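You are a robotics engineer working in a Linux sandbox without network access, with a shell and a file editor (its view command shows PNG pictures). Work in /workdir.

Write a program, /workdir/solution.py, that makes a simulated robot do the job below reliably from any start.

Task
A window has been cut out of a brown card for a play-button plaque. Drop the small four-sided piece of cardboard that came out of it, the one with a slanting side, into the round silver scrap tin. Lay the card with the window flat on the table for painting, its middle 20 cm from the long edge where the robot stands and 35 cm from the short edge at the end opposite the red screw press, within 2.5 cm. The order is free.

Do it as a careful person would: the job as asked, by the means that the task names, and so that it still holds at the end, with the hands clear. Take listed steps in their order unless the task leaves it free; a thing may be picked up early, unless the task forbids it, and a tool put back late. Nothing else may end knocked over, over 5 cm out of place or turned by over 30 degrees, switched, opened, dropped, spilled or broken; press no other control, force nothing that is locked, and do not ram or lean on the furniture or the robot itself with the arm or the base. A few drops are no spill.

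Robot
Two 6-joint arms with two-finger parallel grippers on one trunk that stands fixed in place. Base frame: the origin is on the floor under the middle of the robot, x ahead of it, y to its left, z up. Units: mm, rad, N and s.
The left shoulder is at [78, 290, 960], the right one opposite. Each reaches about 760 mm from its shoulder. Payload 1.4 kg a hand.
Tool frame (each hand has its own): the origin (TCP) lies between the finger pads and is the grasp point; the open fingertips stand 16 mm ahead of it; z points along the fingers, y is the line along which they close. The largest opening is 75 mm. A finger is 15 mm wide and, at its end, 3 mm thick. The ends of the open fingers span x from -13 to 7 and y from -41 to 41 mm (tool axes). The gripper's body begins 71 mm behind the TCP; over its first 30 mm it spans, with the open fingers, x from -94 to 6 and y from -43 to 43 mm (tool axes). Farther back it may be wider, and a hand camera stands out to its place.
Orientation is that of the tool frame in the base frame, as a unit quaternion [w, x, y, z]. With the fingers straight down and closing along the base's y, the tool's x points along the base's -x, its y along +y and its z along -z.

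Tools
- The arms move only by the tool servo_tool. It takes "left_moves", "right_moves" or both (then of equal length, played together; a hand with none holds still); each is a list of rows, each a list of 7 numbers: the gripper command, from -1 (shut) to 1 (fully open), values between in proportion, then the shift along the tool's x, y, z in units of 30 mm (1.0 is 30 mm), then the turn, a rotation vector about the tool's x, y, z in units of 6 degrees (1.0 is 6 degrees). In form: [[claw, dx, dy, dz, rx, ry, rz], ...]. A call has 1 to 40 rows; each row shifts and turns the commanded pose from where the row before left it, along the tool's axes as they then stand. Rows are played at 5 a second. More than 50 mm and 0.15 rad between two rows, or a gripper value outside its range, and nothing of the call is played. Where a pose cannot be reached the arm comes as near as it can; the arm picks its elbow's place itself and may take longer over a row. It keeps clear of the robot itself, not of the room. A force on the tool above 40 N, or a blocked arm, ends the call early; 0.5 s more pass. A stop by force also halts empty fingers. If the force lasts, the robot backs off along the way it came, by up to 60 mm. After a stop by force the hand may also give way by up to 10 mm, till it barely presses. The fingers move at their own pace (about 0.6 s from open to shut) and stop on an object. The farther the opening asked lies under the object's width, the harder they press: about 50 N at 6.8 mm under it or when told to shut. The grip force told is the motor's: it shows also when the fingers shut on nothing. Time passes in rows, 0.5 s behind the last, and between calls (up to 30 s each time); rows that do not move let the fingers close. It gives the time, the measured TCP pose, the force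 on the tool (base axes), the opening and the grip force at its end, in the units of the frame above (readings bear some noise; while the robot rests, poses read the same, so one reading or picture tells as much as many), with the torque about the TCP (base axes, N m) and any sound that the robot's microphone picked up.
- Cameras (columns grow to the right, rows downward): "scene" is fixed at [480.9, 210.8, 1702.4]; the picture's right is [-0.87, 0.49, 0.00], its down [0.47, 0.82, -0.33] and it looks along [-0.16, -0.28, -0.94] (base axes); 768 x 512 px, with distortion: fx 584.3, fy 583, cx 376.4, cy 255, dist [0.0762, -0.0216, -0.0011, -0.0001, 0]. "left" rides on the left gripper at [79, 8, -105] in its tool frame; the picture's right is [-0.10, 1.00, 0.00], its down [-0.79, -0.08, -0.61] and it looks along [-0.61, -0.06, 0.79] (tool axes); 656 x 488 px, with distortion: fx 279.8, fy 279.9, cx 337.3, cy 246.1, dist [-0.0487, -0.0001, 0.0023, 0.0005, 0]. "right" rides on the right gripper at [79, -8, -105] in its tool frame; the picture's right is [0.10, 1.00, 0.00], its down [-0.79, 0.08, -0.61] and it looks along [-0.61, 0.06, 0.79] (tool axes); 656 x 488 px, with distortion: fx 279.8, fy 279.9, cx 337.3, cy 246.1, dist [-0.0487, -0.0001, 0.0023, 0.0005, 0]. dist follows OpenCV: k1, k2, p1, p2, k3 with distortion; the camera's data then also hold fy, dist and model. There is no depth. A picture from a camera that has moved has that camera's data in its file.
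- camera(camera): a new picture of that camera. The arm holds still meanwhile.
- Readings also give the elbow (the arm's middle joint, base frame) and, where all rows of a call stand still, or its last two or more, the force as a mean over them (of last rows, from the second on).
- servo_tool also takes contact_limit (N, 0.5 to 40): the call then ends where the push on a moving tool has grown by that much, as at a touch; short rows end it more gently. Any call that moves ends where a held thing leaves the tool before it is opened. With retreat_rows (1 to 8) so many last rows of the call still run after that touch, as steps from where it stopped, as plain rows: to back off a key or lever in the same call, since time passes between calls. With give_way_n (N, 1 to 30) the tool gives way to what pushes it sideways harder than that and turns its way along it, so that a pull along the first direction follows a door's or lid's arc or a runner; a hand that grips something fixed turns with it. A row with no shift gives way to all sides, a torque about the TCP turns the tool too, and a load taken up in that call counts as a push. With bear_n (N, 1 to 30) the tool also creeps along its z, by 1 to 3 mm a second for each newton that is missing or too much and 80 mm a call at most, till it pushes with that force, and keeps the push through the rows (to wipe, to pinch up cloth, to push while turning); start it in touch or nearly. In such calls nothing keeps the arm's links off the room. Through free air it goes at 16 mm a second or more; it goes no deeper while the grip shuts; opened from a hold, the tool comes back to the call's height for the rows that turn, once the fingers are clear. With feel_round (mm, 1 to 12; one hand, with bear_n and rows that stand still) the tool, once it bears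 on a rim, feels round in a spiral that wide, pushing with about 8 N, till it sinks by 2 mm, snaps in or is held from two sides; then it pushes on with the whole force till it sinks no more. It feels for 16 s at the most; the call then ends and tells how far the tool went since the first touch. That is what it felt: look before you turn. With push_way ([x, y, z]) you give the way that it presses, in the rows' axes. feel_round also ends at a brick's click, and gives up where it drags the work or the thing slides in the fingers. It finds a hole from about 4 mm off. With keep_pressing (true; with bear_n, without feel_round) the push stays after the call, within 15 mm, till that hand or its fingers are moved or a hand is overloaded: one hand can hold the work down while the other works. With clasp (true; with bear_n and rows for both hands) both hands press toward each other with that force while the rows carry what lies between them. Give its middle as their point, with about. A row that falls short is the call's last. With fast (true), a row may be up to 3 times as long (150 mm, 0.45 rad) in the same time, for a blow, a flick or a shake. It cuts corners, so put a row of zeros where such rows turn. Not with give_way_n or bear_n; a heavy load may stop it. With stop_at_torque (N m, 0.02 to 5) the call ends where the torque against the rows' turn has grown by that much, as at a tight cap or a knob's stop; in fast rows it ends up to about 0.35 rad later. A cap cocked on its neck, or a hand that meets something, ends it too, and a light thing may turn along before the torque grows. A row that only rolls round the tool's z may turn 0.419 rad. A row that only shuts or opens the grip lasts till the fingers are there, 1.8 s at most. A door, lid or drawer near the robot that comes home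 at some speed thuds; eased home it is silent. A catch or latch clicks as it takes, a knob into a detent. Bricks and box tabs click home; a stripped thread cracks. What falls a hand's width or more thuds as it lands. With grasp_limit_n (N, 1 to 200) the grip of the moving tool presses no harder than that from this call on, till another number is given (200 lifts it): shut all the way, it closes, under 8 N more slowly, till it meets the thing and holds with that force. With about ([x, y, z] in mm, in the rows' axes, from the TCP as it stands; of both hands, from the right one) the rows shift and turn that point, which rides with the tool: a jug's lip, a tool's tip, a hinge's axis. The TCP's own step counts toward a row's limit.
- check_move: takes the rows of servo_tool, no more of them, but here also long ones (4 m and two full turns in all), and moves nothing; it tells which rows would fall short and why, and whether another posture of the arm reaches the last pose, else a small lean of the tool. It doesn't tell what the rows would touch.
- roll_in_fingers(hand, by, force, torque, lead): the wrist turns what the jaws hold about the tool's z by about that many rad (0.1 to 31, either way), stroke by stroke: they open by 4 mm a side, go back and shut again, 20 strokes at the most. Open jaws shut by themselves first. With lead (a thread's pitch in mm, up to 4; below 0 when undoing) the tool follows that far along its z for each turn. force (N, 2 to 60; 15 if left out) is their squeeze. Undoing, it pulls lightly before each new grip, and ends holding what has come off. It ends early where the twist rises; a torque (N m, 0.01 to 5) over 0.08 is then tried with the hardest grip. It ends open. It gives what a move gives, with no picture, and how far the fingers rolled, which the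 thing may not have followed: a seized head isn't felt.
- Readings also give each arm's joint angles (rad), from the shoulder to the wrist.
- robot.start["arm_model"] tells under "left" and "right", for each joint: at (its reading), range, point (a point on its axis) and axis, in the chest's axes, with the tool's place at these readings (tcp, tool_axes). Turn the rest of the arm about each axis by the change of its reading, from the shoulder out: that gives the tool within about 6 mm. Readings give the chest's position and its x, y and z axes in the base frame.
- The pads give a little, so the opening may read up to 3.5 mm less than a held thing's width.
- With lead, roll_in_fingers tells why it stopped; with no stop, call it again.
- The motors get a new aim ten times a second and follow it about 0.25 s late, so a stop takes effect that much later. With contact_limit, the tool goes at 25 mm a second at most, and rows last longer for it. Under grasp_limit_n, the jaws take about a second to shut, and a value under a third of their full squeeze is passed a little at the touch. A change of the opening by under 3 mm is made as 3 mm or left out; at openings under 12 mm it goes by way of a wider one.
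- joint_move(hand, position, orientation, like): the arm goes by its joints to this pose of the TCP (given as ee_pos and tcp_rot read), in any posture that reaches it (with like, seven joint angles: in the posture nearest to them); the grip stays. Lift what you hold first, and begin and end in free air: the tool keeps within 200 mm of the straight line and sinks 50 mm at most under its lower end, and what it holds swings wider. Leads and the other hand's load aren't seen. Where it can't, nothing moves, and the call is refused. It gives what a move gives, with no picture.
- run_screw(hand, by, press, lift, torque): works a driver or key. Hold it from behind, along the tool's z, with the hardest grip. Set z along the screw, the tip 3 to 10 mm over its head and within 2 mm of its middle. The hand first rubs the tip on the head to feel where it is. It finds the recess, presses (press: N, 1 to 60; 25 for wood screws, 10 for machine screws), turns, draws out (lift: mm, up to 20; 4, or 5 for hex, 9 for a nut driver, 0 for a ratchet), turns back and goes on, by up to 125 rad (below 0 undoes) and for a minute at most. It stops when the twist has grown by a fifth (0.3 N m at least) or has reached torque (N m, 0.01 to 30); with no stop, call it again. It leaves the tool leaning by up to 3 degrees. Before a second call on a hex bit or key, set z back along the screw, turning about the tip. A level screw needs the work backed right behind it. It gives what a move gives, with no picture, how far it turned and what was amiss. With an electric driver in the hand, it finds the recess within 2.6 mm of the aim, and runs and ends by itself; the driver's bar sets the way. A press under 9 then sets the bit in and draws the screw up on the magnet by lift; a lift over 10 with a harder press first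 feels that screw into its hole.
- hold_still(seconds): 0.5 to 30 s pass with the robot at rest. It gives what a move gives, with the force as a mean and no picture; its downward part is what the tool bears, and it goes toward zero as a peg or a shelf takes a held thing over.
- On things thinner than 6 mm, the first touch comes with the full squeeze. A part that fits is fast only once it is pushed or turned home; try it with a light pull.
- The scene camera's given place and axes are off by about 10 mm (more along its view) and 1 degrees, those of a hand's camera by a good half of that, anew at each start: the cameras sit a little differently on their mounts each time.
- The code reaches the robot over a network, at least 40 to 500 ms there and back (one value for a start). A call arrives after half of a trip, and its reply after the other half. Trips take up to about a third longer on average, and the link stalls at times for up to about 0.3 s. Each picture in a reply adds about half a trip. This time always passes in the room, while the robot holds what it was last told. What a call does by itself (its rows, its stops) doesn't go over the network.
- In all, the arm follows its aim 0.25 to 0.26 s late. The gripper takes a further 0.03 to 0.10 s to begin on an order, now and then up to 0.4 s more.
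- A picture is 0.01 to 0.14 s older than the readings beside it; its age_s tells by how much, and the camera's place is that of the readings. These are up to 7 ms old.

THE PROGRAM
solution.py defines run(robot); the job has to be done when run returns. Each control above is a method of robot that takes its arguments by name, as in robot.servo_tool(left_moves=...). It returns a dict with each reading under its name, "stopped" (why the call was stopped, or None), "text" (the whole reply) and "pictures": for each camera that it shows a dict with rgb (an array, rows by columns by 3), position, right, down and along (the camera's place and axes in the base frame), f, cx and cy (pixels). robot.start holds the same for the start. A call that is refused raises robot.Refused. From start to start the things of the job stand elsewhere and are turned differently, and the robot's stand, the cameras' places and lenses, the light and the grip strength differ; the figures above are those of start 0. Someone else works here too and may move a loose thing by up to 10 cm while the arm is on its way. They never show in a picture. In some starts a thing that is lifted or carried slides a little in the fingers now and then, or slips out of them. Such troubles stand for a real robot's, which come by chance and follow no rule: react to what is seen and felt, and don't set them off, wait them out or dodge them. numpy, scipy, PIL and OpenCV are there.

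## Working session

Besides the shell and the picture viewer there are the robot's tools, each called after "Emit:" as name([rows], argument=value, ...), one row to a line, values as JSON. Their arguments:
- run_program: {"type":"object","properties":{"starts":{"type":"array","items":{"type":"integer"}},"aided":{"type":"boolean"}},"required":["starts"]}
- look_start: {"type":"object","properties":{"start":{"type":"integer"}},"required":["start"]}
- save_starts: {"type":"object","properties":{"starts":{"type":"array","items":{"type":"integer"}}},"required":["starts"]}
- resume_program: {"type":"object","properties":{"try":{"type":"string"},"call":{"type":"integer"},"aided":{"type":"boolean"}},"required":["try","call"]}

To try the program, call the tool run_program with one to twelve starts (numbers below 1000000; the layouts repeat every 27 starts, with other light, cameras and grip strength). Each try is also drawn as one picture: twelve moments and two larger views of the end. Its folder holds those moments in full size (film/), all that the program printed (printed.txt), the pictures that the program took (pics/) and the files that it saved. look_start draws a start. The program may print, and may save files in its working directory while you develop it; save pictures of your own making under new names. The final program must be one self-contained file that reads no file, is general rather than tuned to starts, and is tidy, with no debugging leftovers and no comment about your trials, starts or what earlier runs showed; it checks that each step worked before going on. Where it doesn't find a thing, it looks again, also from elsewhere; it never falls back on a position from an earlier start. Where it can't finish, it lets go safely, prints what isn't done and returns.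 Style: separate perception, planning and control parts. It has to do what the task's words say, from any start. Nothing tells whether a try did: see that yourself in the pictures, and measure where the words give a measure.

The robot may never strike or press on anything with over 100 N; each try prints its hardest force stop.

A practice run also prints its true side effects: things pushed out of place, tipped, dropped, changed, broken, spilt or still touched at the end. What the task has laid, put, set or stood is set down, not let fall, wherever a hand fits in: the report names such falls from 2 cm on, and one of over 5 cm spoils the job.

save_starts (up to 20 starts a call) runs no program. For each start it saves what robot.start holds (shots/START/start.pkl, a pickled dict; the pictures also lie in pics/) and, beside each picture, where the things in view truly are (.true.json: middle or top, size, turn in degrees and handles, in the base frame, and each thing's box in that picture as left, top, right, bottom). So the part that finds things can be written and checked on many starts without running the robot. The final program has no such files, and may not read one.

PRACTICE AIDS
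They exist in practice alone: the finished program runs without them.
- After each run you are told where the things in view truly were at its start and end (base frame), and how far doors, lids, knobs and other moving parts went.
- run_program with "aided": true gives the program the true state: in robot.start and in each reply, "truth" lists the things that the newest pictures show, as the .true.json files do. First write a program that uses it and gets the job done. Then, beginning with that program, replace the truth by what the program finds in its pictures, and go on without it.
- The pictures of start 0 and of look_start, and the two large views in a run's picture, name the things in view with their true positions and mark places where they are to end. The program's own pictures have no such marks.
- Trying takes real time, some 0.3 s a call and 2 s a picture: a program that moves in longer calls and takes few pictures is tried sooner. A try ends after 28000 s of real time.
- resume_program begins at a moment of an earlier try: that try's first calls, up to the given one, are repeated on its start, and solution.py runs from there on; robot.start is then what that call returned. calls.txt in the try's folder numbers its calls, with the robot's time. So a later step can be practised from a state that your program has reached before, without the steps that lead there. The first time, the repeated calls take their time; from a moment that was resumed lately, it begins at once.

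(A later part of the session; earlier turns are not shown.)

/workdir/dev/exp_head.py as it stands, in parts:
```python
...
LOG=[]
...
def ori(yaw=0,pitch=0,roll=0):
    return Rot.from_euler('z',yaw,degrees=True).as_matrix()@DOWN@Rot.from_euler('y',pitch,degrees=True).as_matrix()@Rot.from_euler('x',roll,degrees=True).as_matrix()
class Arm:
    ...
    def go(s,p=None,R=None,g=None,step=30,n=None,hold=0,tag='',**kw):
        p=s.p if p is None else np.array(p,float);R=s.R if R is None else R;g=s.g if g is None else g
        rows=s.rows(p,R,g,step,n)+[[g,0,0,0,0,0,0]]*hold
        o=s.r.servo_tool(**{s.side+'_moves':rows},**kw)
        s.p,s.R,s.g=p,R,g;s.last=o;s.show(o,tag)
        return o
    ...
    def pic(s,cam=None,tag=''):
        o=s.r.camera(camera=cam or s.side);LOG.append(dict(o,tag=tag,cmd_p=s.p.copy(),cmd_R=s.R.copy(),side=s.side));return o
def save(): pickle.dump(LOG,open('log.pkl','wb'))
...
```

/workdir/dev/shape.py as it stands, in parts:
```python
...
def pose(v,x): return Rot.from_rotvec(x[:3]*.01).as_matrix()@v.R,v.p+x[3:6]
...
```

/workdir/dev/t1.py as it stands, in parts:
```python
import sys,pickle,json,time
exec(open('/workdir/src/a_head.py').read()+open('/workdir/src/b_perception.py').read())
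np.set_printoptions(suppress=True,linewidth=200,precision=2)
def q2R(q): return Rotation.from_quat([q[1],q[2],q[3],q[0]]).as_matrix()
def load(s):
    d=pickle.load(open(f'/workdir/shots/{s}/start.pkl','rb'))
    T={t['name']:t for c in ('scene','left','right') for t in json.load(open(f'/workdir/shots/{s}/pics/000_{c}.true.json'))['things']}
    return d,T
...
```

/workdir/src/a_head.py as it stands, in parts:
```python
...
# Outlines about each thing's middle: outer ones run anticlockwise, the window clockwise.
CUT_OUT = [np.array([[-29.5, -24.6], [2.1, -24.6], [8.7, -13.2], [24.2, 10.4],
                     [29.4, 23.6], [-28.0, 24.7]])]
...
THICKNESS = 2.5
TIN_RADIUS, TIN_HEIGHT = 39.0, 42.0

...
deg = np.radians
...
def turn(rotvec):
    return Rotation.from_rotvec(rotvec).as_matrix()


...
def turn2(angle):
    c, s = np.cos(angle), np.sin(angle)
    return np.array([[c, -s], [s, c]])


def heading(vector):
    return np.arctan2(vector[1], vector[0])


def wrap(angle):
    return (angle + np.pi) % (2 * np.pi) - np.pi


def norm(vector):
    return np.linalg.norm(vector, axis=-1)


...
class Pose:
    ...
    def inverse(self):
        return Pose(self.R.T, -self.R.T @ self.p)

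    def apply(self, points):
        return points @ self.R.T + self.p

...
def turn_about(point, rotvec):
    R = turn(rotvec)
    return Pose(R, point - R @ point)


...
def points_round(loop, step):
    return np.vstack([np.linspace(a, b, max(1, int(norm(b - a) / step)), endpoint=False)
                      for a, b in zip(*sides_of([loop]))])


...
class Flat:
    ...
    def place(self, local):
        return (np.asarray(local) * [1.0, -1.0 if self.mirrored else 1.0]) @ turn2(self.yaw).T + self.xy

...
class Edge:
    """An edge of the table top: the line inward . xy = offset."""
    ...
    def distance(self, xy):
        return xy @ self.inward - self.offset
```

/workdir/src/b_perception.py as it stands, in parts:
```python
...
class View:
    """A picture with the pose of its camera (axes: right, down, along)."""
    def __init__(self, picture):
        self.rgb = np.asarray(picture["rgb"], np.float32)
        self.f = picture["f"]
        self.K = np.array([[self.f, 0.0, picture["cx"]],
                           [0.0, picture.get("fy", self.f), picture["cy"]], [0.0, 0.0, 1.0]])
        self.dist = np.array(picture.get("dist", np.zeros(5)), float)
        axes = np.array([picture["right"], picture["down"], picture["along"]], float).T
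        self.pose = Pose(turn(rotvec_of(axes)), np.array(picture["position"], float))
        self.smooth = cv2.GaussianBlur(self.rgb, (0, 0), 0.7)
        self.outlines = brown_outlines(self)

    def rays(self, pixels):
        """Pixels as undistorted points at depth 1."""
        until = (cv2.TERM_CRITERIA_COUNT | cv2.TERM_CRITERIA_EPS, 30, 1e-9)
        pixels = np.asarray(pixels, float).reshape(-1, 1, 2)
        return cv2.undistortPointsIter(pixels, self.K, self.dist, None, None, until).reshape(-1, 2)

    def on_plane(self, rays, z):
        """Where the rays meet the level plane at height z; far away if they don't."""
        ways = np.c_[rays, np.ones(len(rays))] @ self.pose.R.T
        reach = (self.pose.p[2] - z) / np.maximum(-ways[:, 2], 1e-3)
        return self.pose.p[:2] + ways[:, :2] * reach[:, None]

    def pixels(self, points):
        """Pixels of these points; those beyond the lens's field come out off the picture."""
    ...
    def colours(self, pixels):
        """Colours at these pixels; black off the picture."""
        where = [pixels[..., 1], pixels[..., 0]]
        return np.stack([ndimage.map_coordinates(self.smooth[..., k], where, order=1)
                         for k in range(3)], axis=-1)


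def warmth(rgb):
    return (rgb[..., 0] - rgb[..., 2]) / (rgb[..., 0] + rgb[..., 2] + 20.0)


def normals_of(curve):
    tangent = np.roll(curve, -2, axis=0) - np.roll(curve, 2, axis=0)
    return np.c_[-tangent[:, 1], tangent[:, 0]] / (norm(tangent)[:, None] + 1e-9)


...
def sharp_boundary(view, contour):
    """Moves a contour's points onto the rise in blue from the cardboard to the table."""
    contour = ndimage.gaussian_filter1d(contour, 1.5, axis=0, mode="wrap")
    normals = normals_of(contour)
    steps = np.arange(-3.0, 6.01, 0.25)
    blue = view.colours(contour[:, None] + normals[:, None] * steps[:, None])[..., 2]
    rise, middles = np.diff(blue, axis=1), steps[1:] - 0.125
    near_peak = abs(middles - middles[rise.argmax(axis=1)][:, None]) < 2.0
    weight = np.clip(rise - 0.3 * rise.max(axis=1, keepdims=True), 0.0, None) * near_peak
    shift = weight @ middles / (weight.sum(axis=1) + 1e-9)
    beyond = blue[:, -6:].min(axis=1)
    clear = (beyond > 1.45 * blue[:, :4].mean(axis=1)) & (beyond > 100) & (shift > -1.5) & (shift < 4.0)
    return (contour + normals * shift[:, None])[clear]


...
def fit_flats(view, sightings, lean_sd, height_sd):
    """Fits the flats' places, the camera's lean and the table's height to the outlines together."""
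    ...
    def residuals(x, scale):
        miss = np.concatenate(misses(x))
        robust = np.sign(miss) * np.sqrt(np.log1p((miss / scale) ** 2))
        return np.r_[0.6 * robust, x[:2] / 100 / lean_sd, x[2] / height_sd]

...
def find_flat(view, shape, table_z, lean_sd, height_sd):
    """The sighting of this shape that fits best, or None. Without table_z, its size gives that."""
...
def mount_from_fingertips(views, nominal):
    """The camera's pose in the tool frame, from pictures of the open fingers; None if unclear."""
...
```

```bash
cd /workdir; python3 - <<'E'
s=open('src/a_head.py').read()
i=s.index('CUT_OUT = ');j=s.index('TIN_RADIUS')
s=s[:i]+'''CUT_OUT = [np.array([[-29.5, -24.7], [2.2, -24.7], [8.8, -13.0], [24.3, 10.4],
                     [29.4, 23.7], [-28.0, 24.7]])]
WINDOW_CARD = [np.array([[-54.0, -36.2], [54.0, -35.7], [54.3, 34.4], [-54.2, 36.3]]),
               np.array([[-36.8, 23.7], [19.2, 22.6], [14.8, 10.4], [-0.9, -13.3],
                         [-7.5, -24.6], [-38.4, -24.5]])]
THICKNESS = 2.6
'''+s[j:]
open('src/a_head.py','w').write(s)
s=open('src/b_perception.py').read()
s=s.replace('''        self.rgb = np.asarray(picture["rgb"], np.float32)
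''','''        rgb = np.asarray(picture["rgb"], np.float32)
''')
s=s.replace('''        self.smooth = cv2.GaussianBlur(self.rgb, (0, 0), 0.7)
''','''        self.smooth = cv2.GaussianBlur(rgb, (0, 0), 0.7)
        self.blue_light = cv2.GaussianBlur((rgb[..., 2] / 255.0) ** 2.2, (0, 0), 0.7)
''')
s=s.replace('''        where = [pixels[..., 1], pixels[..., 0]]
        return np.stack([ndimage.map_coordinates(self.smooth[..., k], where, order=1)
                         for k in range(3)], axis=-1)
''','''        return np.stack([sample(self.smooth[..., k], pixels) for k in range(3)], axis=-1)

    def colours_at(self, xy, z):
        """Colours of these points of the level plane at height z."""
        flat = xy.reshape(-1, 2)
        return self.colours(self.pixels(np.c_[flat, np.full(len(flat), z)]).reshape(xy.shape))


def sample(image, pixels):
    return ndimage.map_coordinates(image, [pixels[..., 1], pixels[..., 0]], order=1)
''')
s=s.replace('''    blue = view.colours(contour[:, None] + normals[:, None] * steps[:, None])[..., 2]
''','''    blue = sample(view.blue_light, contour[:, None] + normals[:, None] * steps[:, None])
''')
s=s.replace("(beyond > 1.45 * blue[:, :4].mean(axis=1)) & (beyond > 100)","(beyond > 2.2 * blue[:, :4].mean(axis=1)) & (beyond > 0.12)")
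s+='''# ---------------------------------------------------------------------------------- tin

def circle(radius, count):
    angles = np.linspace(0.0, 2 * np.pi, count, endpoint=False)
    return radius * np.c_[np.cos(angles), np.sin(angles)]


def rim_candidates(view, rim_z):
    """Places where the picture, laid onto the rim's plane, shows a circle of the tin's size."""
    step = 2.0
    grid = np.stack(np.meshgrid(np.arange(150.0, 900.0, step), np.arange(-650.0, 650.0, step),
                                indexing="ij"), axis=-1)
    light = np.log(view.colours_at(grid, rim_z).mean(axis=2) + 20.0)
    gx, gy = (ndimage.gaussian_filter(light, 1.0, order=order) for order in ((1, 0), (0, 1)))
    strength = gx * gx + gy * gy + 0.02 ** 2
    u, v = np.meshgrid(*[np.arange(-50.0, 51.0, step)] * 2, indexing="ij")
    ring = np.exp(-0.5 * ((np.hypot(u, v) - TIN_RADIUS) / 2.0) ** 2)
    ring /= ring.sum()
    angle = 2 * np.arctan2(v, u)
    score = (cv2.filter2D((gx * gx - gy * gy) / strength, -1, ring * np.cos(angle))
             + cv2.filter2D(2 * gx * gy / strength, -1, ring * np.sin(angle)))
    peaks = (score == ndimage.maximum_filter(score, 15)) & (score > 0.25)
    return grid[peaks][np.argsort(-score[peaks])][:8]


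def fit_rim(view, middle, height_sd):
    """Fits the rim's middle to the picture's edges; gives it and the share of the rim seen."""
    rim = np.c_[circle(TIN_RADIUS, 90), np.zeros(90)]
    light = np.log(view.smooth.mean(axis=2) + 20.0)
    pixel = norm(middle - view.pose.p) / view.f
    guess, share = middle, 0.0
    for span in (6.0, 3.0, 2.0):
        curve = view.pixels(middle + rim)
        normals = normals_of(curve)
        steps = np.linspace(-1.0, 1.0, 25) * max(2.0, span / pixel)
        profile = sample(light, curve[:, None] + normals[:, None] * steps[:, None])
        slope = abs(np.gradient(profile, steps, axis=1))
        found = curve + normals * steps[slope.argmax(axis=1)][:, None]
        clear = (slope.max(axis=1) > 0.04) & (profile.min(axis=1) > 0)
        if clear.sum() < 30:
            return middle, 0.0

        def misses(centre):
            return ((view.pixels(centre + rim) - found) * normals).sum(axis=1)[clear] * pixel

        middle = least_squares(lambda c: np.r_[misses(c), 2.0 * (c[2] - guess[2]) / height_sd],
                               middle, loss="cauchy", f_scale=1.0).x
        share = np.sum(abs(misses(middle)) < max(1.5, pixel)) / len(rim)
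    return middle, share


def looks_like_tin(view, middle):
    """Whether the circle is grey metal in shade, perhaps with brown scraps, amid pale table."""
    inside = view.colours_at(middle[:2] + np.vstack([circle(r, 40) for r in range(6, 35, 4)]), middle[2])
    around = np.percentile(view.colours_at(middle[:2] + circle(52.0, 60), middle[2]).mean(axis=1), 60)
    light = inside.mean(axis=1)
    grey = np.ptp(inside, axis=1) < 0.42 * inside.max(axis=1)
    grey &= warmth(inside) < 0.08
    varied = np.percentile(light, 95) > 1.5 * np.percentile(light, 5)
    return around > 100 and np.median(light) < 0.65 * around and grey.mean() > 0.4 and varied


def find_tin(view, table_z, height_sd):
    """The middle of the tin's rim, or None."""
    best, best_share = None, 0.55
    for xy in rim_candidates(view, table_z + TIN_HEIGHT):
        middle, share = fit_rim(view, np.r_[xy, table_z + TIN_HEIGHT], height_sd)
        if (share > best_share and abs(middle[2] - table_z - TIN_HEIGHT) < 3 * height_sd
                and looks_like_tin(view, middle)):
            best, best_share = middle, share
    return best


# ---------------------------------------------------------------------- table and press

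def table_border(view, flat, table_z):
    """Table points on the border of the bare top round this flat, and points within it."""
    near = flat.place(flat.shape[0] * 1.35)
    colours = view.colours_at(points_round(near, 4.0), table_z)
    colours = colours[colours.mean(axis=1) > 0.8 * np.percentile(colours.mean(axis=1), 70)]
    image = cv2.GaussianBlur(view.smooth, (0, 0), 0.8)
    light = image.mean(axis=2)
    slope = np.hypot(*np.gradient(np.log(light + 20.0)))
    bare = ((abs(warmth(image) - np.median(warmth(colours))) < 0.035)
            & (light > 0.6 * np.median(colours.mean(axis=1))) & (slope < 0.03))
    _, labels = cv2.connectedComponents(cv2.morphologyEx(bare.astype(np.uint8), cv2.MORPH_OPEN,
                                                         np.ones((3, 3), np.uint8)), connectivity=4)
    ring = view.pixels(np.c_[points_round(near, 4.0), np.full(len(points_round(near, 4.0)), table_z)])
    touched = ndimage.map_coordinates(labels, ring.T[::-1], order=0)
    top = np.isin(labels, touched[touched > 0]).astype(np.uint8)
    contours, _ = cv2.findContours(top, cv2.RETR_EXTERNAL, cv2.CHAIN_APPROX_NONE)
    border, outward = [np.zeros((0, 2))], [np.zeros((0, 2))]
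    for contour in (c[:, 0].astype(float) for c in contours if len(c) > 60):
        contour = ndimage.gaussian_filter1d(contour, 3.0, axis=0, mode="wrap")
        normals = normals_of(contour)
        steps = np.arange(-2.0, 7.1, 0.5)
        blue = sample(view.blue_light, contour[:, None] + normals[:, None] * steps[:, None])
        change = abs(np.gradient(blue, axis=1))
        found = contour + normals * steps[change.argmax(axis=1)][:, None]
        free = blue.min(axis=1) > 0.2 * blue[:, 0]
        here = view.on_plane(view.rays(found), table_z)
        border.append(here[free & (norm(here - flat.xy) < 650.0)])
    rows, columns = np.nonzero(top[::6, ::6])
    within = view.on_plane(view.rays(6 * np.c_[columns, rows]), table_z) if len(rows) else border[0]
    return np.vstack(border), within[norm(within - flat.xy) < 650.0]


def find_edge(border, within, inward, spread):
    """The straight edge with the bare top on its one side, facing about this way, or None."""
    if len(border) < 40 or len(within) < 40:
        return None
    best, support = None, 40
    for angle in heading(inward) + np.arange(-spread, spread, deg(0.5)):
        way = turn2(angle)[:, 0]
        depth = border @ way
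        limit = np.percentile(within @ way, 12) + 3.0
        for offset in np.unique(np.rint(depth[depth < limit] / 2.0)) * 2.0:
            count = np.sum(abs(depth - offset) < 2.0)
            if count > support:
                best, support = Edge(way, offset), count
    if best is None:
        return None
    for reach in (4.0, 2.5):
        points = border[abs(best.distance(border)) < reach]
        middle = points.mean(axis=0)
        along, across = np.linalg.svd(points - middle, full_matrices=False)[2]
        way = across * np.sign(across @ best.inward)
        best = Edge(way, middle @ way)
    return best if np.ptp(points @ along) > 90.0 else None


def table_edges(view, flat, table_z, press_way):
    """The long edge by the robot and the short edge away from the press; None where not seen."""
    border, within = table_border(view, flat, table_z)
    long_edge = find_edge(border, within, np.array([1.0, 0.0]), deg(35))
    if long_edge is None:
        return None, None
    inward = turn2(np.pi / 2) @ long_edge.inward
    inward *= np.sign(inward @ press_way)
    short_edge = find_edge(border[long_edge.distance(border) > 8.0], within, inward, deg(4))
    return long_edge, short_edge


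def red_patch(view, table_z):
    """The level way to the largest deep red patch that stands on the table, and its solid angle."""
    r, g, b = np.moveaxis(view.smooth, 2, 0)
    red = (r > 45) & (r > 1.7 * g) & (r > 1.45 * b) & (g < 1.15 * b + 5)
    joined = cv2.dilate(red.astype(np.uint8), np.ones((15, 15), np.uint8))
    count, labels = cv2.connectedComponents(joined)
    best = None, 0.0
    for label in range(1, count):
        rows, columns = np.nonzero(red & (labels == label))
        ways = np.c_[view.rays(np.c_[columns, rows]), np.ones(len(rows))]
        size = np.sum(norm(ways) ** -3.0) / view.f ** 2
        way = view.pose.R @ ways.mean(axis=0)
        if size > best[1]:
            best = way / norm(way), size
    return best


'''
open('src/b_perception.py','w').write(s)
E
cat > dev/t3.py <<'E'
from t1 import *
for s in range(40):
    d,T=load(s);out=[];t0=time.time()
    cc=np.array(T['window card']['centre'][:2]);tc=np.array(T['scrap tin']['centre'][:2])
    for cam in ('scene','left','right'):
        v=View(d['pictures'][cam]);o=f'| {cam[0]}:'
        if cam!='scene':
            tool=Pose(q2R(d[cam+'_tcp_rot']),np.array(d[cam+'_ee_pos']));nom=tool.inverse()@v.pose
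            m=mount_from_fingertips([v],nom)
            if m is not None: v.pose=tool@m
        ls=deg(.6 if cam=='scene' else 3)
        S=[find_flat(v,sh,None if cam=='scene' else 760,ls,40 if cam=='scene' else 15) for sh in (CUT_OUT,WINDOW_CARD)]
        F=[f for f in S if f]
        if not F: out.append(o+' none');continue
        F=fit_flats(v,F,ls,40);z=F[0].table_z;v.pose=turn_about(v.pose.p,F[0].lean)@v.pose
        tin=find_tin(v,z,4.)
        ref=F[0].flat;rt=np.array(T['cardboard cut-out' if ref.shape is CUT_OUT else 'window card']['centre'][:2])
        o+=' tin '+('None' if tin is None else str(((tin[:2]-ref.xy)@turn2(ref.yaw)+rt-tc).round().astype(int))+f'{tin[2]-z:.0f}')
        if S[1] and cam!='right':
            a,b=table_edges(v,F[-1].flat,z,np.array([0,-1.]))
            o+=' e '+' '.join('None' if e is None else f'{e.distance(F[-1].flat.xy)-t:.1f}/{np.degrees(wrap(heading(e.inward)-F[-1].flat.yaw))-an:.1f}' for e,t,an in((a,130,0),(b,180,-90)))
        out.append(o)
    print(s,*out,f'{time.time()-t0:.1f}s')
E
cd dev; python3 t3.py; python3 - <<'E'
from t1 import *
for r in ('005_start0','005_start18'):
    for i,l in enumerate(pickle.load(open(f'../runs/{r}/log.pkl','rb'))):
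        w,s=red_patch(View(list(l['pictures'].values())[0]),760);print(r,i,w,round(s*1e4,1))
E
```

```text
0 | s: tin None e -0.2/-0.0 None | l: tin [ 2 -4]41 e 0.1/-0.1 -0.4/-0.4 | r: tin [ 3 -2]40 2.7s
1 | s: tin [0 1]35 e -0.7/-0.3 -1.2/-0.1 | l: tin None e 0.6/-0.1 None | r: tin [ 3 -1]41 3.0s
2 | s: tin [ 0 -2]34 e -0.8/-0.1 -0.7/-0.2 | l: tin [  9 -14]33 | r: tin [104 584]48 2.6s
3 | s: tin [-1 -2]37 e -0.2/-0.0 -0.4/-0.1 | l: tin None e 0.3/-0.1 -0.4/-0.2 | r: tin [4 0]39 2.8s
4 | s: tin None e -1.0/-0.0 0.3/-0.2 | l: tin [ 1 -1]42 e 0.4/0.1 -0.9/-0.1 | r: tin [6 1]37 2.8s
5 | s: tin [ 0 -1]40 e -0.4/-0.2 -0.4/-0.1 | l: tin [ 5 -5]39 e 0.3/-0.0 -0.6/-0.1 | r: tin [ 2 -1]41 2.5s
6 | s: tin [ 0 -3]42 e -0.4/-0.2 None | l: tin [0 0]44 e 0.8/0.5 None | r: tin [2 0]40 2.2s
7 | s: tin None e -0.3/-0.1 -0.3/-0.0 | l: none | r: tin None 2.3s
8 | s: tin [ 0 -1]31 e -0.5/-0.1 -0.7/-0.1 | l: none | r: tin [ 3 -1]41 2.4s
9 | s: tin [-1 -1]38 e -0.6/-0.2 -0.9/0.1 | l: tin [ 5 -6]39 e 0.1/-0.0 -0.8/-0.2 | r: tin [ 9 -1]33 2.3s
10 | s: tin None e -0.0/0.1 None | l: tin [-1 -2]44 e 0.2/0.0 -1.0/-0.3 | r: tin [ 7 -2]35 2.5s
11 | s: tin [-2 -2]32 e -0.4/0.1 -0.2/0.3 | l: tin None e 0.0/0.0 -0.9/-0.1 | r: tin [10  3]32 2.4s
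12 | s: tin None e -0.0/0.2 -0.7/-0.0 | l: tin None | r: tin None 2.1s
13 | s: tin None e -0.4/0.2 -0.5/-0.2 | l: tin [ 3 -3]42 | r: tin [ 4 -2]39 2.5s
14 | s: tin None e -0.0/-0.1 0.1/-0.1 | l: tin [221 235]51 | r: tin [10  0]36 2.1s
15 | s: tin [-1  1]41 e -0.5/-0.4 None | l: tin None | r: tin [14 15]33 2.6s
16 | s: tin None e -0.2/-0.1 -1.1/0.0 | l: tin [ 3 -4]42 e -0.1/-0.2 -1.8/-0.2 | r: tin [335 125]43 2.3s
17 | s: tin [ 2 -7]33 e -0.1/-0.2 None | l: tin [ 3 -3]42 e 0.5/0.0 -0.2/-0.3 | r: tin None 2.3s
18 | s: tin [1 3]33 e -0.3/-0.2 -1.9/0.0 | l: none | r: tin None 1.9s
19 | s: tin None e -0.6/-0.0 None | l: none | r: tin None 1.6s
20 | s: tin None e -0.5/0.1 1.1/-0.4 | l: tin [ 2 -2]42 e 0.1/0.0 -0.9/-0.1 | r: tin [12 12]32 2.5s
21 | s: tin None e -0.4/0.1 None | l: none | r: tin [ 3 -2]41 1.8s
22 | s: tin [1 0]31 e -1.1/-0.3 -0.6/0.2 | l: none | r: tin [ 6 -2]40 1.9s
23 | s: tin None | l: tin [ 1 -2]42 e 0.7/0.2 -1.1/-0.1 | r: tin [2 0]41 2.6s
24 | s: tin None e 2.4/0.4 -0.9/-0.3 | l: tin [ 3 -3]41 e 77.8/0.3 None | r: tin [8 7]35 2.0s
25 | s: tin [ 1 -1]39 e -0.3/-0.0 None | l: tin None e None None | r: tin [12  1]35 1.9s
26 | s: tin None e -0.5/0.1 -0.9/0.1 | l: none | r: tin None 2.0s
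27 | s: tin [-1  1]32 e -0.2/-0.1 -0.2/0.1 | l: tin [ 2 -4]42 e -0.0/-0.0 -1.3/-0.1 | r: tin None 2.1s
28 | s: tin None e -0.1/0.4 -0.0/-0.4 | l: tin None | r: tin [ 3 -1]41 2.8s
29 | s: tin None e -0.3/-0.0 0.2/-0.1 | l: tin [ 3 -3]42 | r: tin None 2.6s
30 | s: tin [-1 -2]33 e -0.7/-0.1 -0.7/0.2 | l: tin None e 0.2/-0.1 -0.7/-0.2 | r: tin [ 5 -1]37 2.8s
31 | s: tin None | l: tin [ 2 -1]42 e 0.0/-0.1 -0.7/-0.2 | r: tin [5 1]37 2.8s
32 | s: tin [0 0]37 e -0.7/-0.2 -1.0/0.0 | l: tin [ 5 -6]39 e 0.5/-0.1 None | r: tin None 2.8s
33 | s: tin [-1 -3]31 e -0.2/-0.1 -1.0/-0.2 | l: tin [ 4 -5]37 e 0.5/-0.0 -1.0/-0.1 | r: none 1.5s
34 | s: tin None e -0.4/0.2 0.5/-0.5 | l: tin [ 7 -8]39 | r: tin None 2.8s
35 | s: tin None e -0.5/0.1 -0.1/-0.3 | l: none | r: tin [10 -2]36 2.0s
36 | s: tin None | l: tin [ 3 -4]41 e 0.1/-0.1 -0.9/-0.4 | r: tin None 2.6s
37 | s: tin [-2  0]34 e -0.8/-0.1 -0.3/-0.2 | l: tin [ 3 -4]41 e 0.3/0.0 -0.6/-0.2 | r: tin [ 6 -1]38 2.8s
38 | s: tin [-1  3]32 e -0.6/-0.1 -0.5/-0.1 | l: tin None e -0.1/-0.1 -1.5/-0.2 | r: tin None 2.4s
39 | s: tin None e -0.3/0.0 -0.9/-0.1 | l: tin [11 -9]37 | r: tin [ 93 604]44 3.0s
005_start0 0 [ 0.66 -0.73 -0.17] 12.2
005_start0 1 None 0.0
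005_start0 2 [ 0.57 -0.82 -0.08] 24.1
005_start0 3 None 0.0
005_start0 4 [ 0.6  -0.79 -0.15] 0.0
005_start0 5 None 0.0
005_start18 0 [ 0.74 -0.67 -0.1 ] 34.2
005_start18 1 [ 0.74 -0.67 -0.12] 4.0
005_start18 2 [ 0.72 -0.7   0.  ] 17.2
005_start18 3 [ 0.58 -0.8  -0.13] 0.4
005_start18 4 [ 0.67 -0.73 -0.15] 0.1
005_start18 5 None 0.0
```

```bash
cd /workdir/dev; cat > t4.py <<'E'
from t1 import *
from PIL import Image
tiles=[]
for s,cam in [(0,'scene'),(4,'scene'),(7,'scene'),(10,'scene'),(13,'scene'),(20,'scene'),(22,'scene'),(28,'scene'),(7,'right'),(12,'right'),(17,'right'),(19,'right'),(26,'right'),(27,'right'),(23,'right'),(11,'left')]:
    d,T=load(s);v=View(d['pictures'][cam])
    b=[t for t in json.load(open(f'/workdir/shots/{s}/pics/000_{cam}.true.json'))['things'] if t['name']=='scrap tin'][0].get('box',[0,0,80,80])
    c=((b[0]+b[2])//2,(b[1]+b[3])//2)
    im=cv2.getRectSubPix(d['pictures'][cam]['rgb'],(90,90),c);im=cv2.resize(im,None,fx=4,fy=4,interpolation=cv2.INTER_CUBIC);cv2.putText(im,f'{s}{cam}',(5,20),0,.7,(255,0,0),2);tiles.append(im)
    if cam=='scene':
        f=find_flat(v,CUT_OUT,None,deg(.6),40);z=f.table_z
        for xy in rim_candidates(v,z+42):
            if norm(xy-T['scrap tin']['centre'][:2])<50:
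                m,sh=fit_rim(v,np.r_[xy,z+42],4.);print(s,xy,m-[0,0,z],sh,looks_like_tin(v,m))
Image.fromarray(np.vstack([np.hstack(tiles[i:i+4]) for i in range(0,16,4)])).save('../view/a.jpg',quality=90)
E
python3 t4.py
```

```text
0 [ 500. -236.] [ 500.82 -246.14   24.1 ] 0.9 True
4 [456.  18.] [453.51  17.48  28.99] 0.9 True
7 [ 556. -306.] [ 557.28 -320.48   11.83] 0.9666666666666667 True
10 [ 466. -186.] [ 465.17 -196.54   24.67] 0.9333333333333333 True
13 [ 480. -158.] [ 477.52 -163.24   22.1 ] 0.9777777777777777 True
20 [508. -94.] [510.4  -98.34  15.38] 1.0 True
22 [ 638. -204.] [ 640.31 -204.46   26.69] 1.0 True
28 [ 568. -182.] [ 566.84 -183.49   22.6 ] 0.9333333333333333 True
```

View /workdir/view/a.jpg

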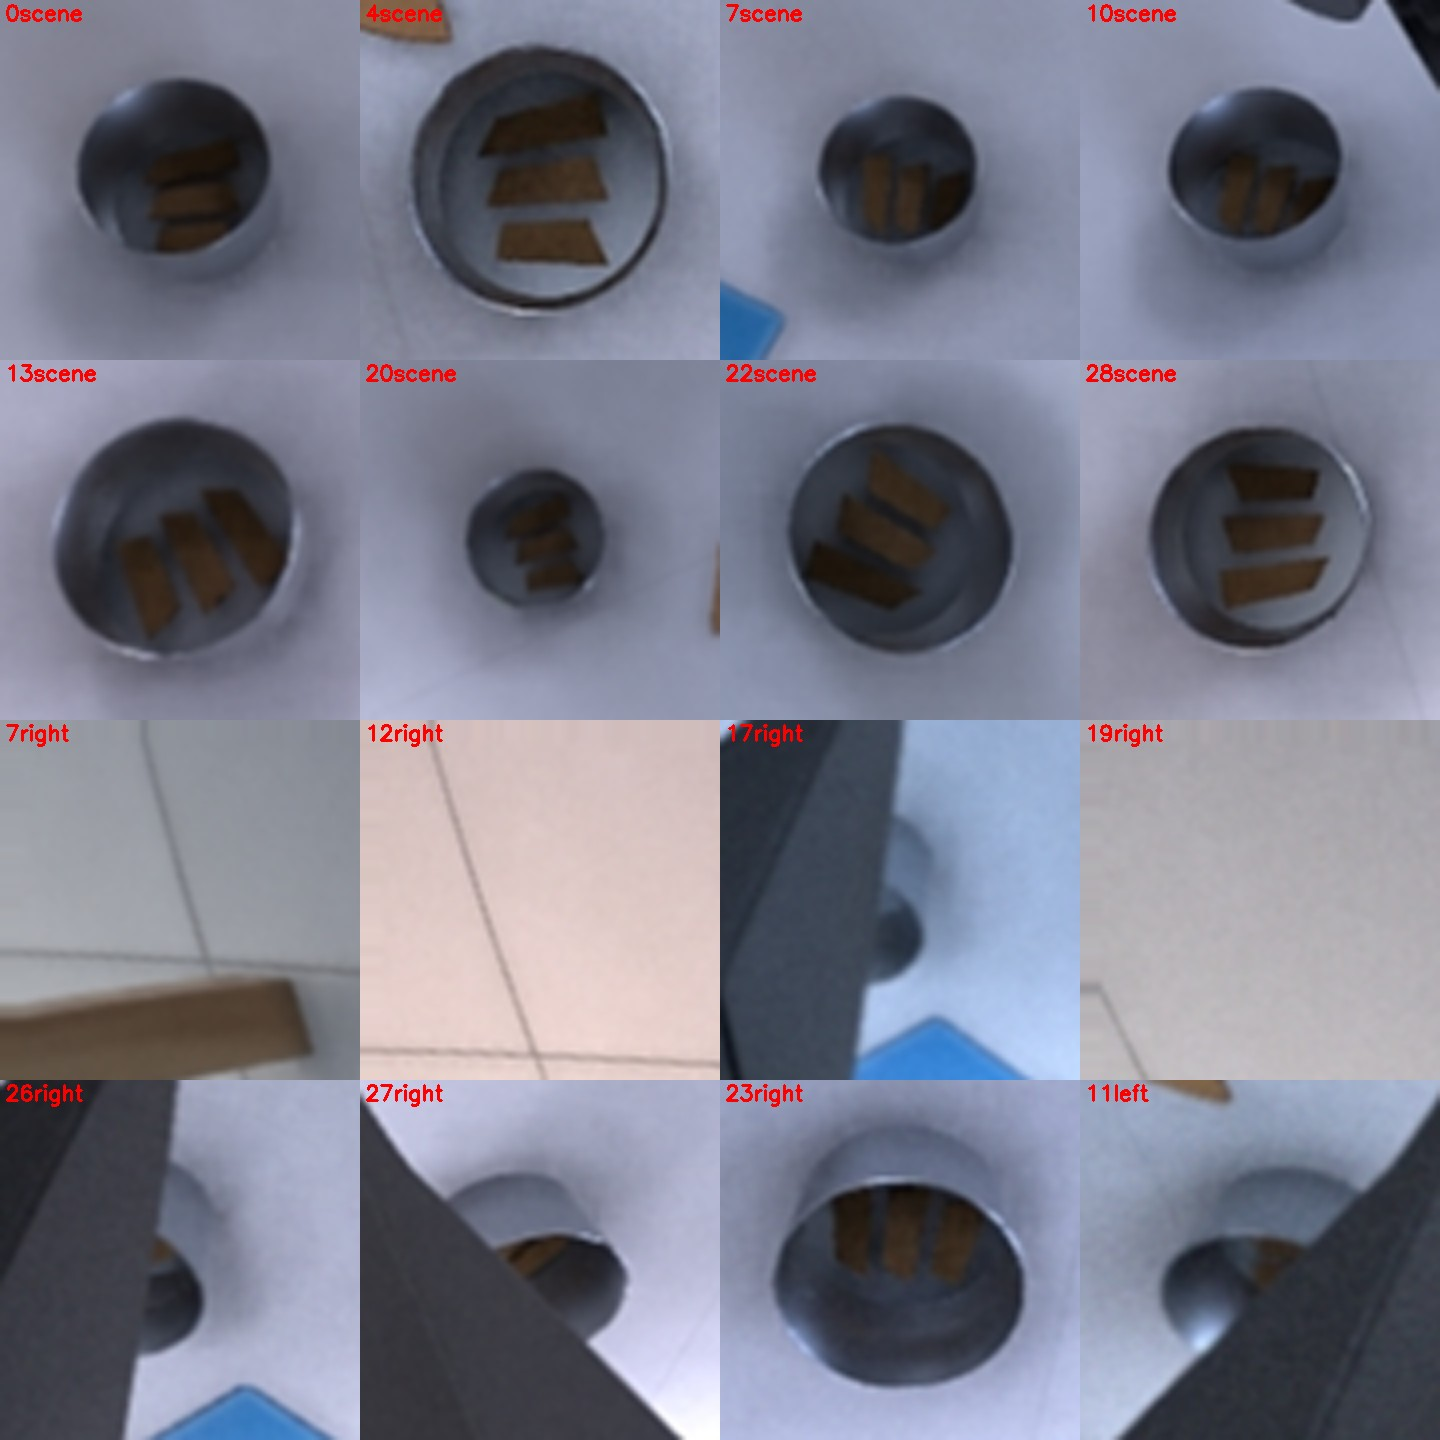

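```bash
cd /workdir; python3 - <<'E'
s=open('src/a_head.py').read()
s=s.replace("TIN_RADIUS, TIN_HEIGHT = 39.0, 42.0","TIN_RADIUS, TIN_WALL, TIN_HEIGHT = 38.0, 2.0, 42.0")
s=s.replace("    return Rotation.from_rotvec(rotvec).as_matrix()","    return cv2.Rodrigues(np.array(rotvec, float))[0]")
open('src/a_head.py','w').write(s)
s=open('src/b_perception.py').read()
s=s.replace("slope = abs(np.gradient(profile, steps, axis=1))","slope = np.gradient(profile, steps, axis=1)")
s=s.replace("2.0 * (c[2] - guess[2]) / height_sd],\n                               middle, loss=\"cauchy\", f_scale=1.0).x","4.0 * (c[2] - guess[2]) / height_sd],\n                               middle).x")
s=s.replace("np.r_[misses(c), 4.0","np.r_[robust(misses(c), 1.0), 4.0")
s=s.replace('''        miss = np.concatenate(misses(x))
        robust = np.sign(miss) * np.sqrt(np.log1p((miss / scale) ** 2))
        return np.r_[0.6 * robust, x''','''        return np.r_[0.6 * robust(np.concatenate(misses(x)), scale), x''')
s=s.replace('''def normals_of(curve):''','''def robust(misses, scale):
    """Residuals whose squares grow only slowly beyond the scale."""
    return np.sign(misses) * np.sqrt(np.log1p((misses / scale) ** 2))


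def normals_of(curve):''')
s=s.replace("best, best_share = None, 0.55","best, best_share = None, 0.65")
open('src/b_perception.py','w').write(s)
E
cd dev; python3 t3.py | sed -E 's/ e [^|]*/ /g' | paste - - | cut -c1-200
cd ..; cat > dev/exp3.py <<'E'
def run(robot):
    a=Arm(robot,'right');b=Arm(robot,'left')
    b.go([300,260,960],ori(-30,-20))
    a.go([400,-30,900],ori(0,0),g=0.5)
    b.go([330,130,910],ori(-90,-45));b.pic();LOG[-1]['other']=a.last
    b.go([300,260,960],ori(-30,-20))
    save()
E
cat dev/exp_head.py dev/exp3.py > solution.py
```

```text
0 | s: tin [-1  0]43 | l: tin [-2  0]45 | r: tin [-1 -1]44 3.0s	1 | s: tin [-1  0]43 | l: tin None | r: tin [-2 -1]44 3.1s
2 | s: tin [0 1]43 | l: tin [ 0 -3]42 | r: tin None 2.8s	3 | s: tin [0 1]43 | l: tin None | r: tin [-1 -1]44 3.2s
4 | s: tin [ 0 -1]43 | l: tin [-1  2]45 | r: tin [ 0 -1]43 3.3s	5 | s: tin [0 0]44 | l: tin None | r: tin [-1  0]44 3.2s
6 | s: tin [ 0 -1]43 | l: tin [-2  2]46 | r: tin [-2  0]44 2.8s	7 | s: tin [1 0]43 | l: none | r: tin None 3.2s
8 | s: tin [1 1]43 | l: none | r: tin None 3.2s	9 | s: tin [0 1]44 | l: tin [0 0]44 | r: tin None 3.2s
10 | s: tin [0 1]43 | l: tin [-3  1]46 | r: tin [1 0]42 3.3s	11 | s: tin [0 0]43 | l: tin None | r: tin [2 0]41 3.0s
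12 | s: tin [0 0]43 | l: tin None | r: tin None 2.5s	13 | s: tin [0 1]42 | l: tin [ 1 -1]44 | r: tin [ 0 -1]43 3.2s
14 | s: tin [0 0]43 | l: tin None | r: tin [ 0 -1]42 2.6s	15 | s: tin [-1  1]43 | l: none | r: tin [2 3]42 2.8s
16 | s: tin [0 0]43 | l: tin [0 0]45 | r: tin None 2.7s	17 | s: tin [ 0 -1]43 | l: tin [-1  1]45 | r: tin None 2.9s
18 | s: tin [0 0]43 | l: none | r: tin None 2.3s	19 | s: tin [-1  1]43 | l: none | r: tin None 2.0s
20 | s: tin [0 0]42 | l: tin None | r: tin [2 0]41 3.1s	21 | s: tin [0 1]42 | l: none | r: tin [ 1 -1]43 2.4s
22 | s: tin [-1  1]43 | l: none | r: tin [ 1 -1]43 2.4s	23 | s: tin [-1  1]42 | l: tin [-1  2]46 | r: tin [-1  0]45 3.6s
24 | s: tin [0 0]43 | l: tin [-1  0]44 | r: tin [0 0]42 2.9s	25 | s: tin [0 1]43 | l: tin None | r: tin [2 0]41 2.6s
26 | s: tin [0 1]43 | l: none | r: tin None 2.5s	27 | s: tin [0 0]43 | l: tin [-1  0]45 | r: tin None 2.7s
28 | s: tin [0 0]43 | l: tin None | r: tin [-2 -1]44 3.0s	29 | s: tin [0 0]42 | l: tin [-2  2]46 | r: tin None 3.0s
30 | s: tin [0 1]43 | l: tin None | r: tin [ 0 -1]43 2.9s	31 | s: tin [-1  0]42 | l: tin [-1  2]45 | r: tin [0 0]43 3.0s
32 | s: tin [0 0]44 | l: tin [0 0]44 | r: tin [2 0]41 3.2s	33 | s: tin [0 1]43 | l: tin [0 0]43 | r: none 1.9s
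34 | s: tin [0 2]42 | l: tin [ 0 -1]44 | r: tin None 3.4s	35 | s: tin [0 1]43 | l: none | r: tin [1 0]42 2.4s
36 | s: tin [0 1]42 | l: tin None | r: tin None 3.1s	37 | s: tin [0 1]43 | l: tin [-1  0]44 | r: tin [2 0]42 3.3s
38 | s: tin [-1  0]43 | l: tin None | r: tin [2 3]41 2.8s	39 | s: tin [0 1]42 | l: tin [3 0]43 | r: tin None 3.4s
```

Emit:
run_program(starts=[18])

```text
start 18: the program ran to its end; ended at 11 s after 5 calls; force stops 0; side effects: none; picture: runs/006_start18/film.png
truly, at the start (base frame, mm): cardboard cut-out middle [574.0, -40.0, 761.0], turned -90.0 degrees; scrap tin middle [654.0, -51.0, 781.0], turned -95.0 degrees; window card middle [600.0, 270.0, 761.0], turned -90.0 degrees; front strip top [600.0, -350.0, 760.0], turned -90.0 degrees; cardboard offcut middle [636.0, -51.0, 765.0], turned -99.0 degrees
truly, at the end (base frame, mm): cardboard cut-out middle [574.0, -40.0, 761.0], turned -90.0 degrees; scrap tin middle [654.0, -51.0, 781.0], turned -95.0 degrees; window card middle [600.0, 270.0, 761.0], turned -90.0 degrees; front strip top [600.0, -350.0, 760.0], turned -90.0 degrees; cardboard offcut middle [636.0, -51.0, 765.0], turned -99.0 degrees; cardboard offcut middle [654.0, -51.0, 765.0], turned -93.0 degrees; cardboard offcut middle [672.0, -51.0, 765.0], turned -87.0 degrees
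 t 1.9 cmd [300. 260. 960.] d [-0.6 -0.6  0.5] dR [-0.2  0.4 -0.1] F [4.4, -2.4, 2.3] T [0.02, 0.05, 0.08] op 75.0 0.1  
 t 5.5 cmd [400. -30. 900.] d [1.9 0.1 2.1] dR [-0.5 -0.5 -0.2] F [0.2, -1.0, 0.4] T [0.06, 0.0, 0.06] op 56.0 0.1  
 t 8.3 cmd [330. 130. 910.] d [-1.2  3.  -1.2] dR [-0.5  0.4 -0.6] F [-6.0, 1.0, -2.3] T [0.09, -0.03, 0.09] op 75.0 0.1  
 t 11.2 cmd [300. 260. 960.] d [-1.9 -1.7 -3. ] dR [0.6 0.4 0.6] F [-1.4, -0.4, -3.0] T [-0.09, -0.07, -0.08] op 75.0 0.0
```

```bash
cd /workdir; ls src dev; cd dev; python3 - <<'E'
from t1 import *
from PIL import Image
l=pickle.load(open('../runs/006_start18/log.pkl','rb'))[0]
v=View(l['pictures']['left']);im=l['pictures']['left']['rgb'].copy()
tool=Pose(q2R(l['other']['right_tcp_rot']),np.array(l['other']['right_ee_pos']))
im=cv2.resize(im,None,fx=2,fy=2,interpolation=cv2.INTER_CUBIC)
im=(255*(im/255.)**.6).astype(np.uint8)
for x in range(-100,101,20):
    for z in range(16,-125,-20):
        p=v.pixels(tool.apply(np.array([[x,30.,z]])))[0]*2
        cv2.circle(im,(int(p[0]),int(p[1])),2,(255,0,0) if x else (0,255,0),-1)
Image.fromarray(im[200:900,250:1100]).save('../view/a.jpg',quality=88)
E
```

```text
dev:
exp1.py
exp2.py
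exp3.py
exp_head.py
lib0.py
lib0_gamma.py
logsheet.py
shape.py
shape2.py
sheet.py
t1.py
t2.py
t3.py
t4.py
table.py
tips.py

src:
a_head.py
b_perception.py
```

View /workdir/view/a.jpg

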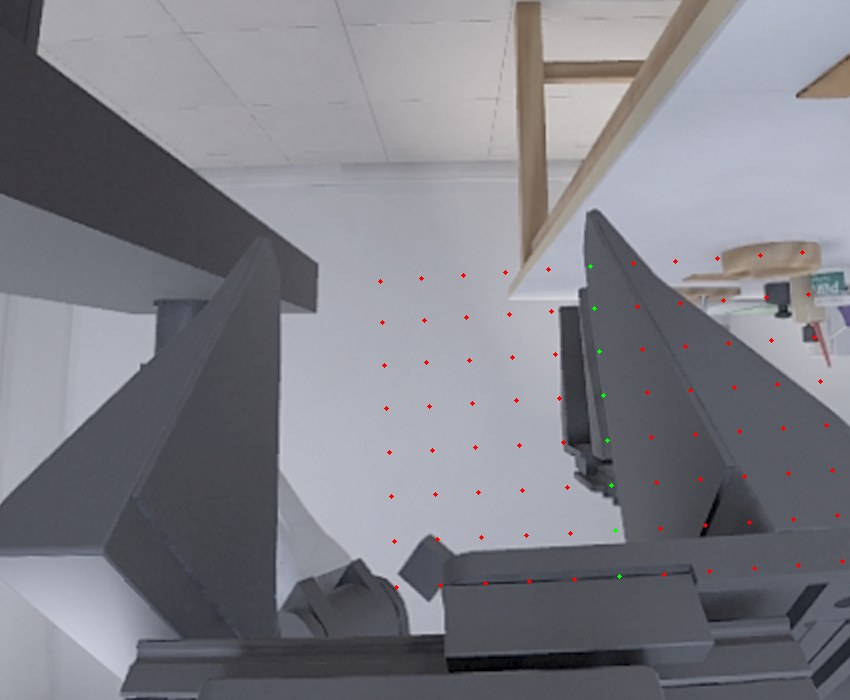

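```bash
cd /workdir; cat > dev/exp3.py <<'E'
def run(robot):
    a=Arm(robot,'right');b=Arm(robot,'left')
    b.go([300,260,980],ori(-30,-20))
    a.go([360,-60,850],ori(0,0),g=0.5)
    b.go([375,90,960],ori(-90,-35));b.pic();LOG[-1]['other']=a.last
    b.go([300,260,960],ori(-30,-20))
    save()
E
cat dev/exp_head.py dev/exp3.py > solution.py
```

```text
(no output)
```

Emit:
run_program(starts=[18])

```text
start 18: the program ran to its end; ended at 10 s after 5 calls; force stops 0; side effects: none; picture: runs/007_start18/film.png
truly, at the start (base frame, mm): cardboard cut-out middle [574.0, -40.0, 761.0], turned -90.0 degrees; scrap tin middle [654.0, -51.0, 781.0], turned -95.0 degrees; window card middle [600.0, 270.0, 761.0], turned -90.0 degrees; front strip top [600.0, -350.0, 760.0], turned -90.0 degrees; cardboard offcut middle [636.0, -51.0, 765.0], turned -99.0 degrees
truly, at the end (base frame, mm): cardboard cut-out middle [574.0, -40.0, 761.0], turned -90.0 degrees; scrap tin middle [654.0, -51.0, 781.0], turned -95.0 degrees; window card middle [600.0, 270.0, 761.0], turned -90.0 degrees; front strip top [600.0, -350.0, 760.0], turned -90.0 degrees; cardboard offcut middle [636.0, -51.0, 765.0], turned -99.0 degrees; cardboard offcut middle [654.0, -51.0, 765.0], turned -93.0 degrees; cardboard offcut middle [672.0, -51.0, 765.0], turned -87.0 degrees
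 t 1.8 cmd [300. 260. 980.] d [-0.8 -0.5  1. ] dR [-0.2  0.4  0. ] F [3.7, -2.0, 2.6] T [0.03, 0.07, 0.07] op 75.0 0.1  
 t 5.3 cmd [360. -60. 850.] d [-0.2 -1.4  1.9] dR [-0.3 -0.2 -0.1] F [-5.5, -3.8, 0.1] T [0.01, -0.05, 0.05] op 56.0 0.0  
 t 7.7 cmd [375.  90. 960.] d [0.6 3.3 0.7] dR [-0.6  0.1 -0.4] F [-1.6, 1.5, 0.3] T [0.04, 0.0, -0.01] op 75.0 0.0  
 t 10.4 cmd [300. 260. 960.] d [ 2.4 -2.3  0.2] dR [ 0.4 -0.2  0.8] F [3.8, -2.7, 2.6] T [-0.01, -0.03, -0.05] op 75.0 0.2
```

```bash
cd /workdir/dev; python3 - <<'E'
from t1 import *
from PIL import Image
l=pickle.load(open('../runs/007_start18/log.pkl','rb'))[0]
v=View(l['pictures']['left']);im=l['pictures']['left']['rgb'].copy()
tool=Pose(q2R(l['other']['right_tcp_rot']),np.array(l['other']['right_ee_pos']))
im=cv2.resize(im,None,fx=2,fy=2,interpolation=cv2.INTER_CUBIC)
im=(255*(im/255.)**.6).astype(np.uint8)
for x in range(-100,101,20):
    for z in range(16,-125,-20):
        p=v.pixels(tool.apply(np.array([[x,30.,z]])))[0]*2
        cv2.circle(im,(int(p[0]),int(p[1])),2,(255,0,0) if x else (0,255,0),-1)
Image.fromarray(im[150:700,350:1000]).save('../view/a.jpg',quality=88)
E
```

```text
(no output)
```

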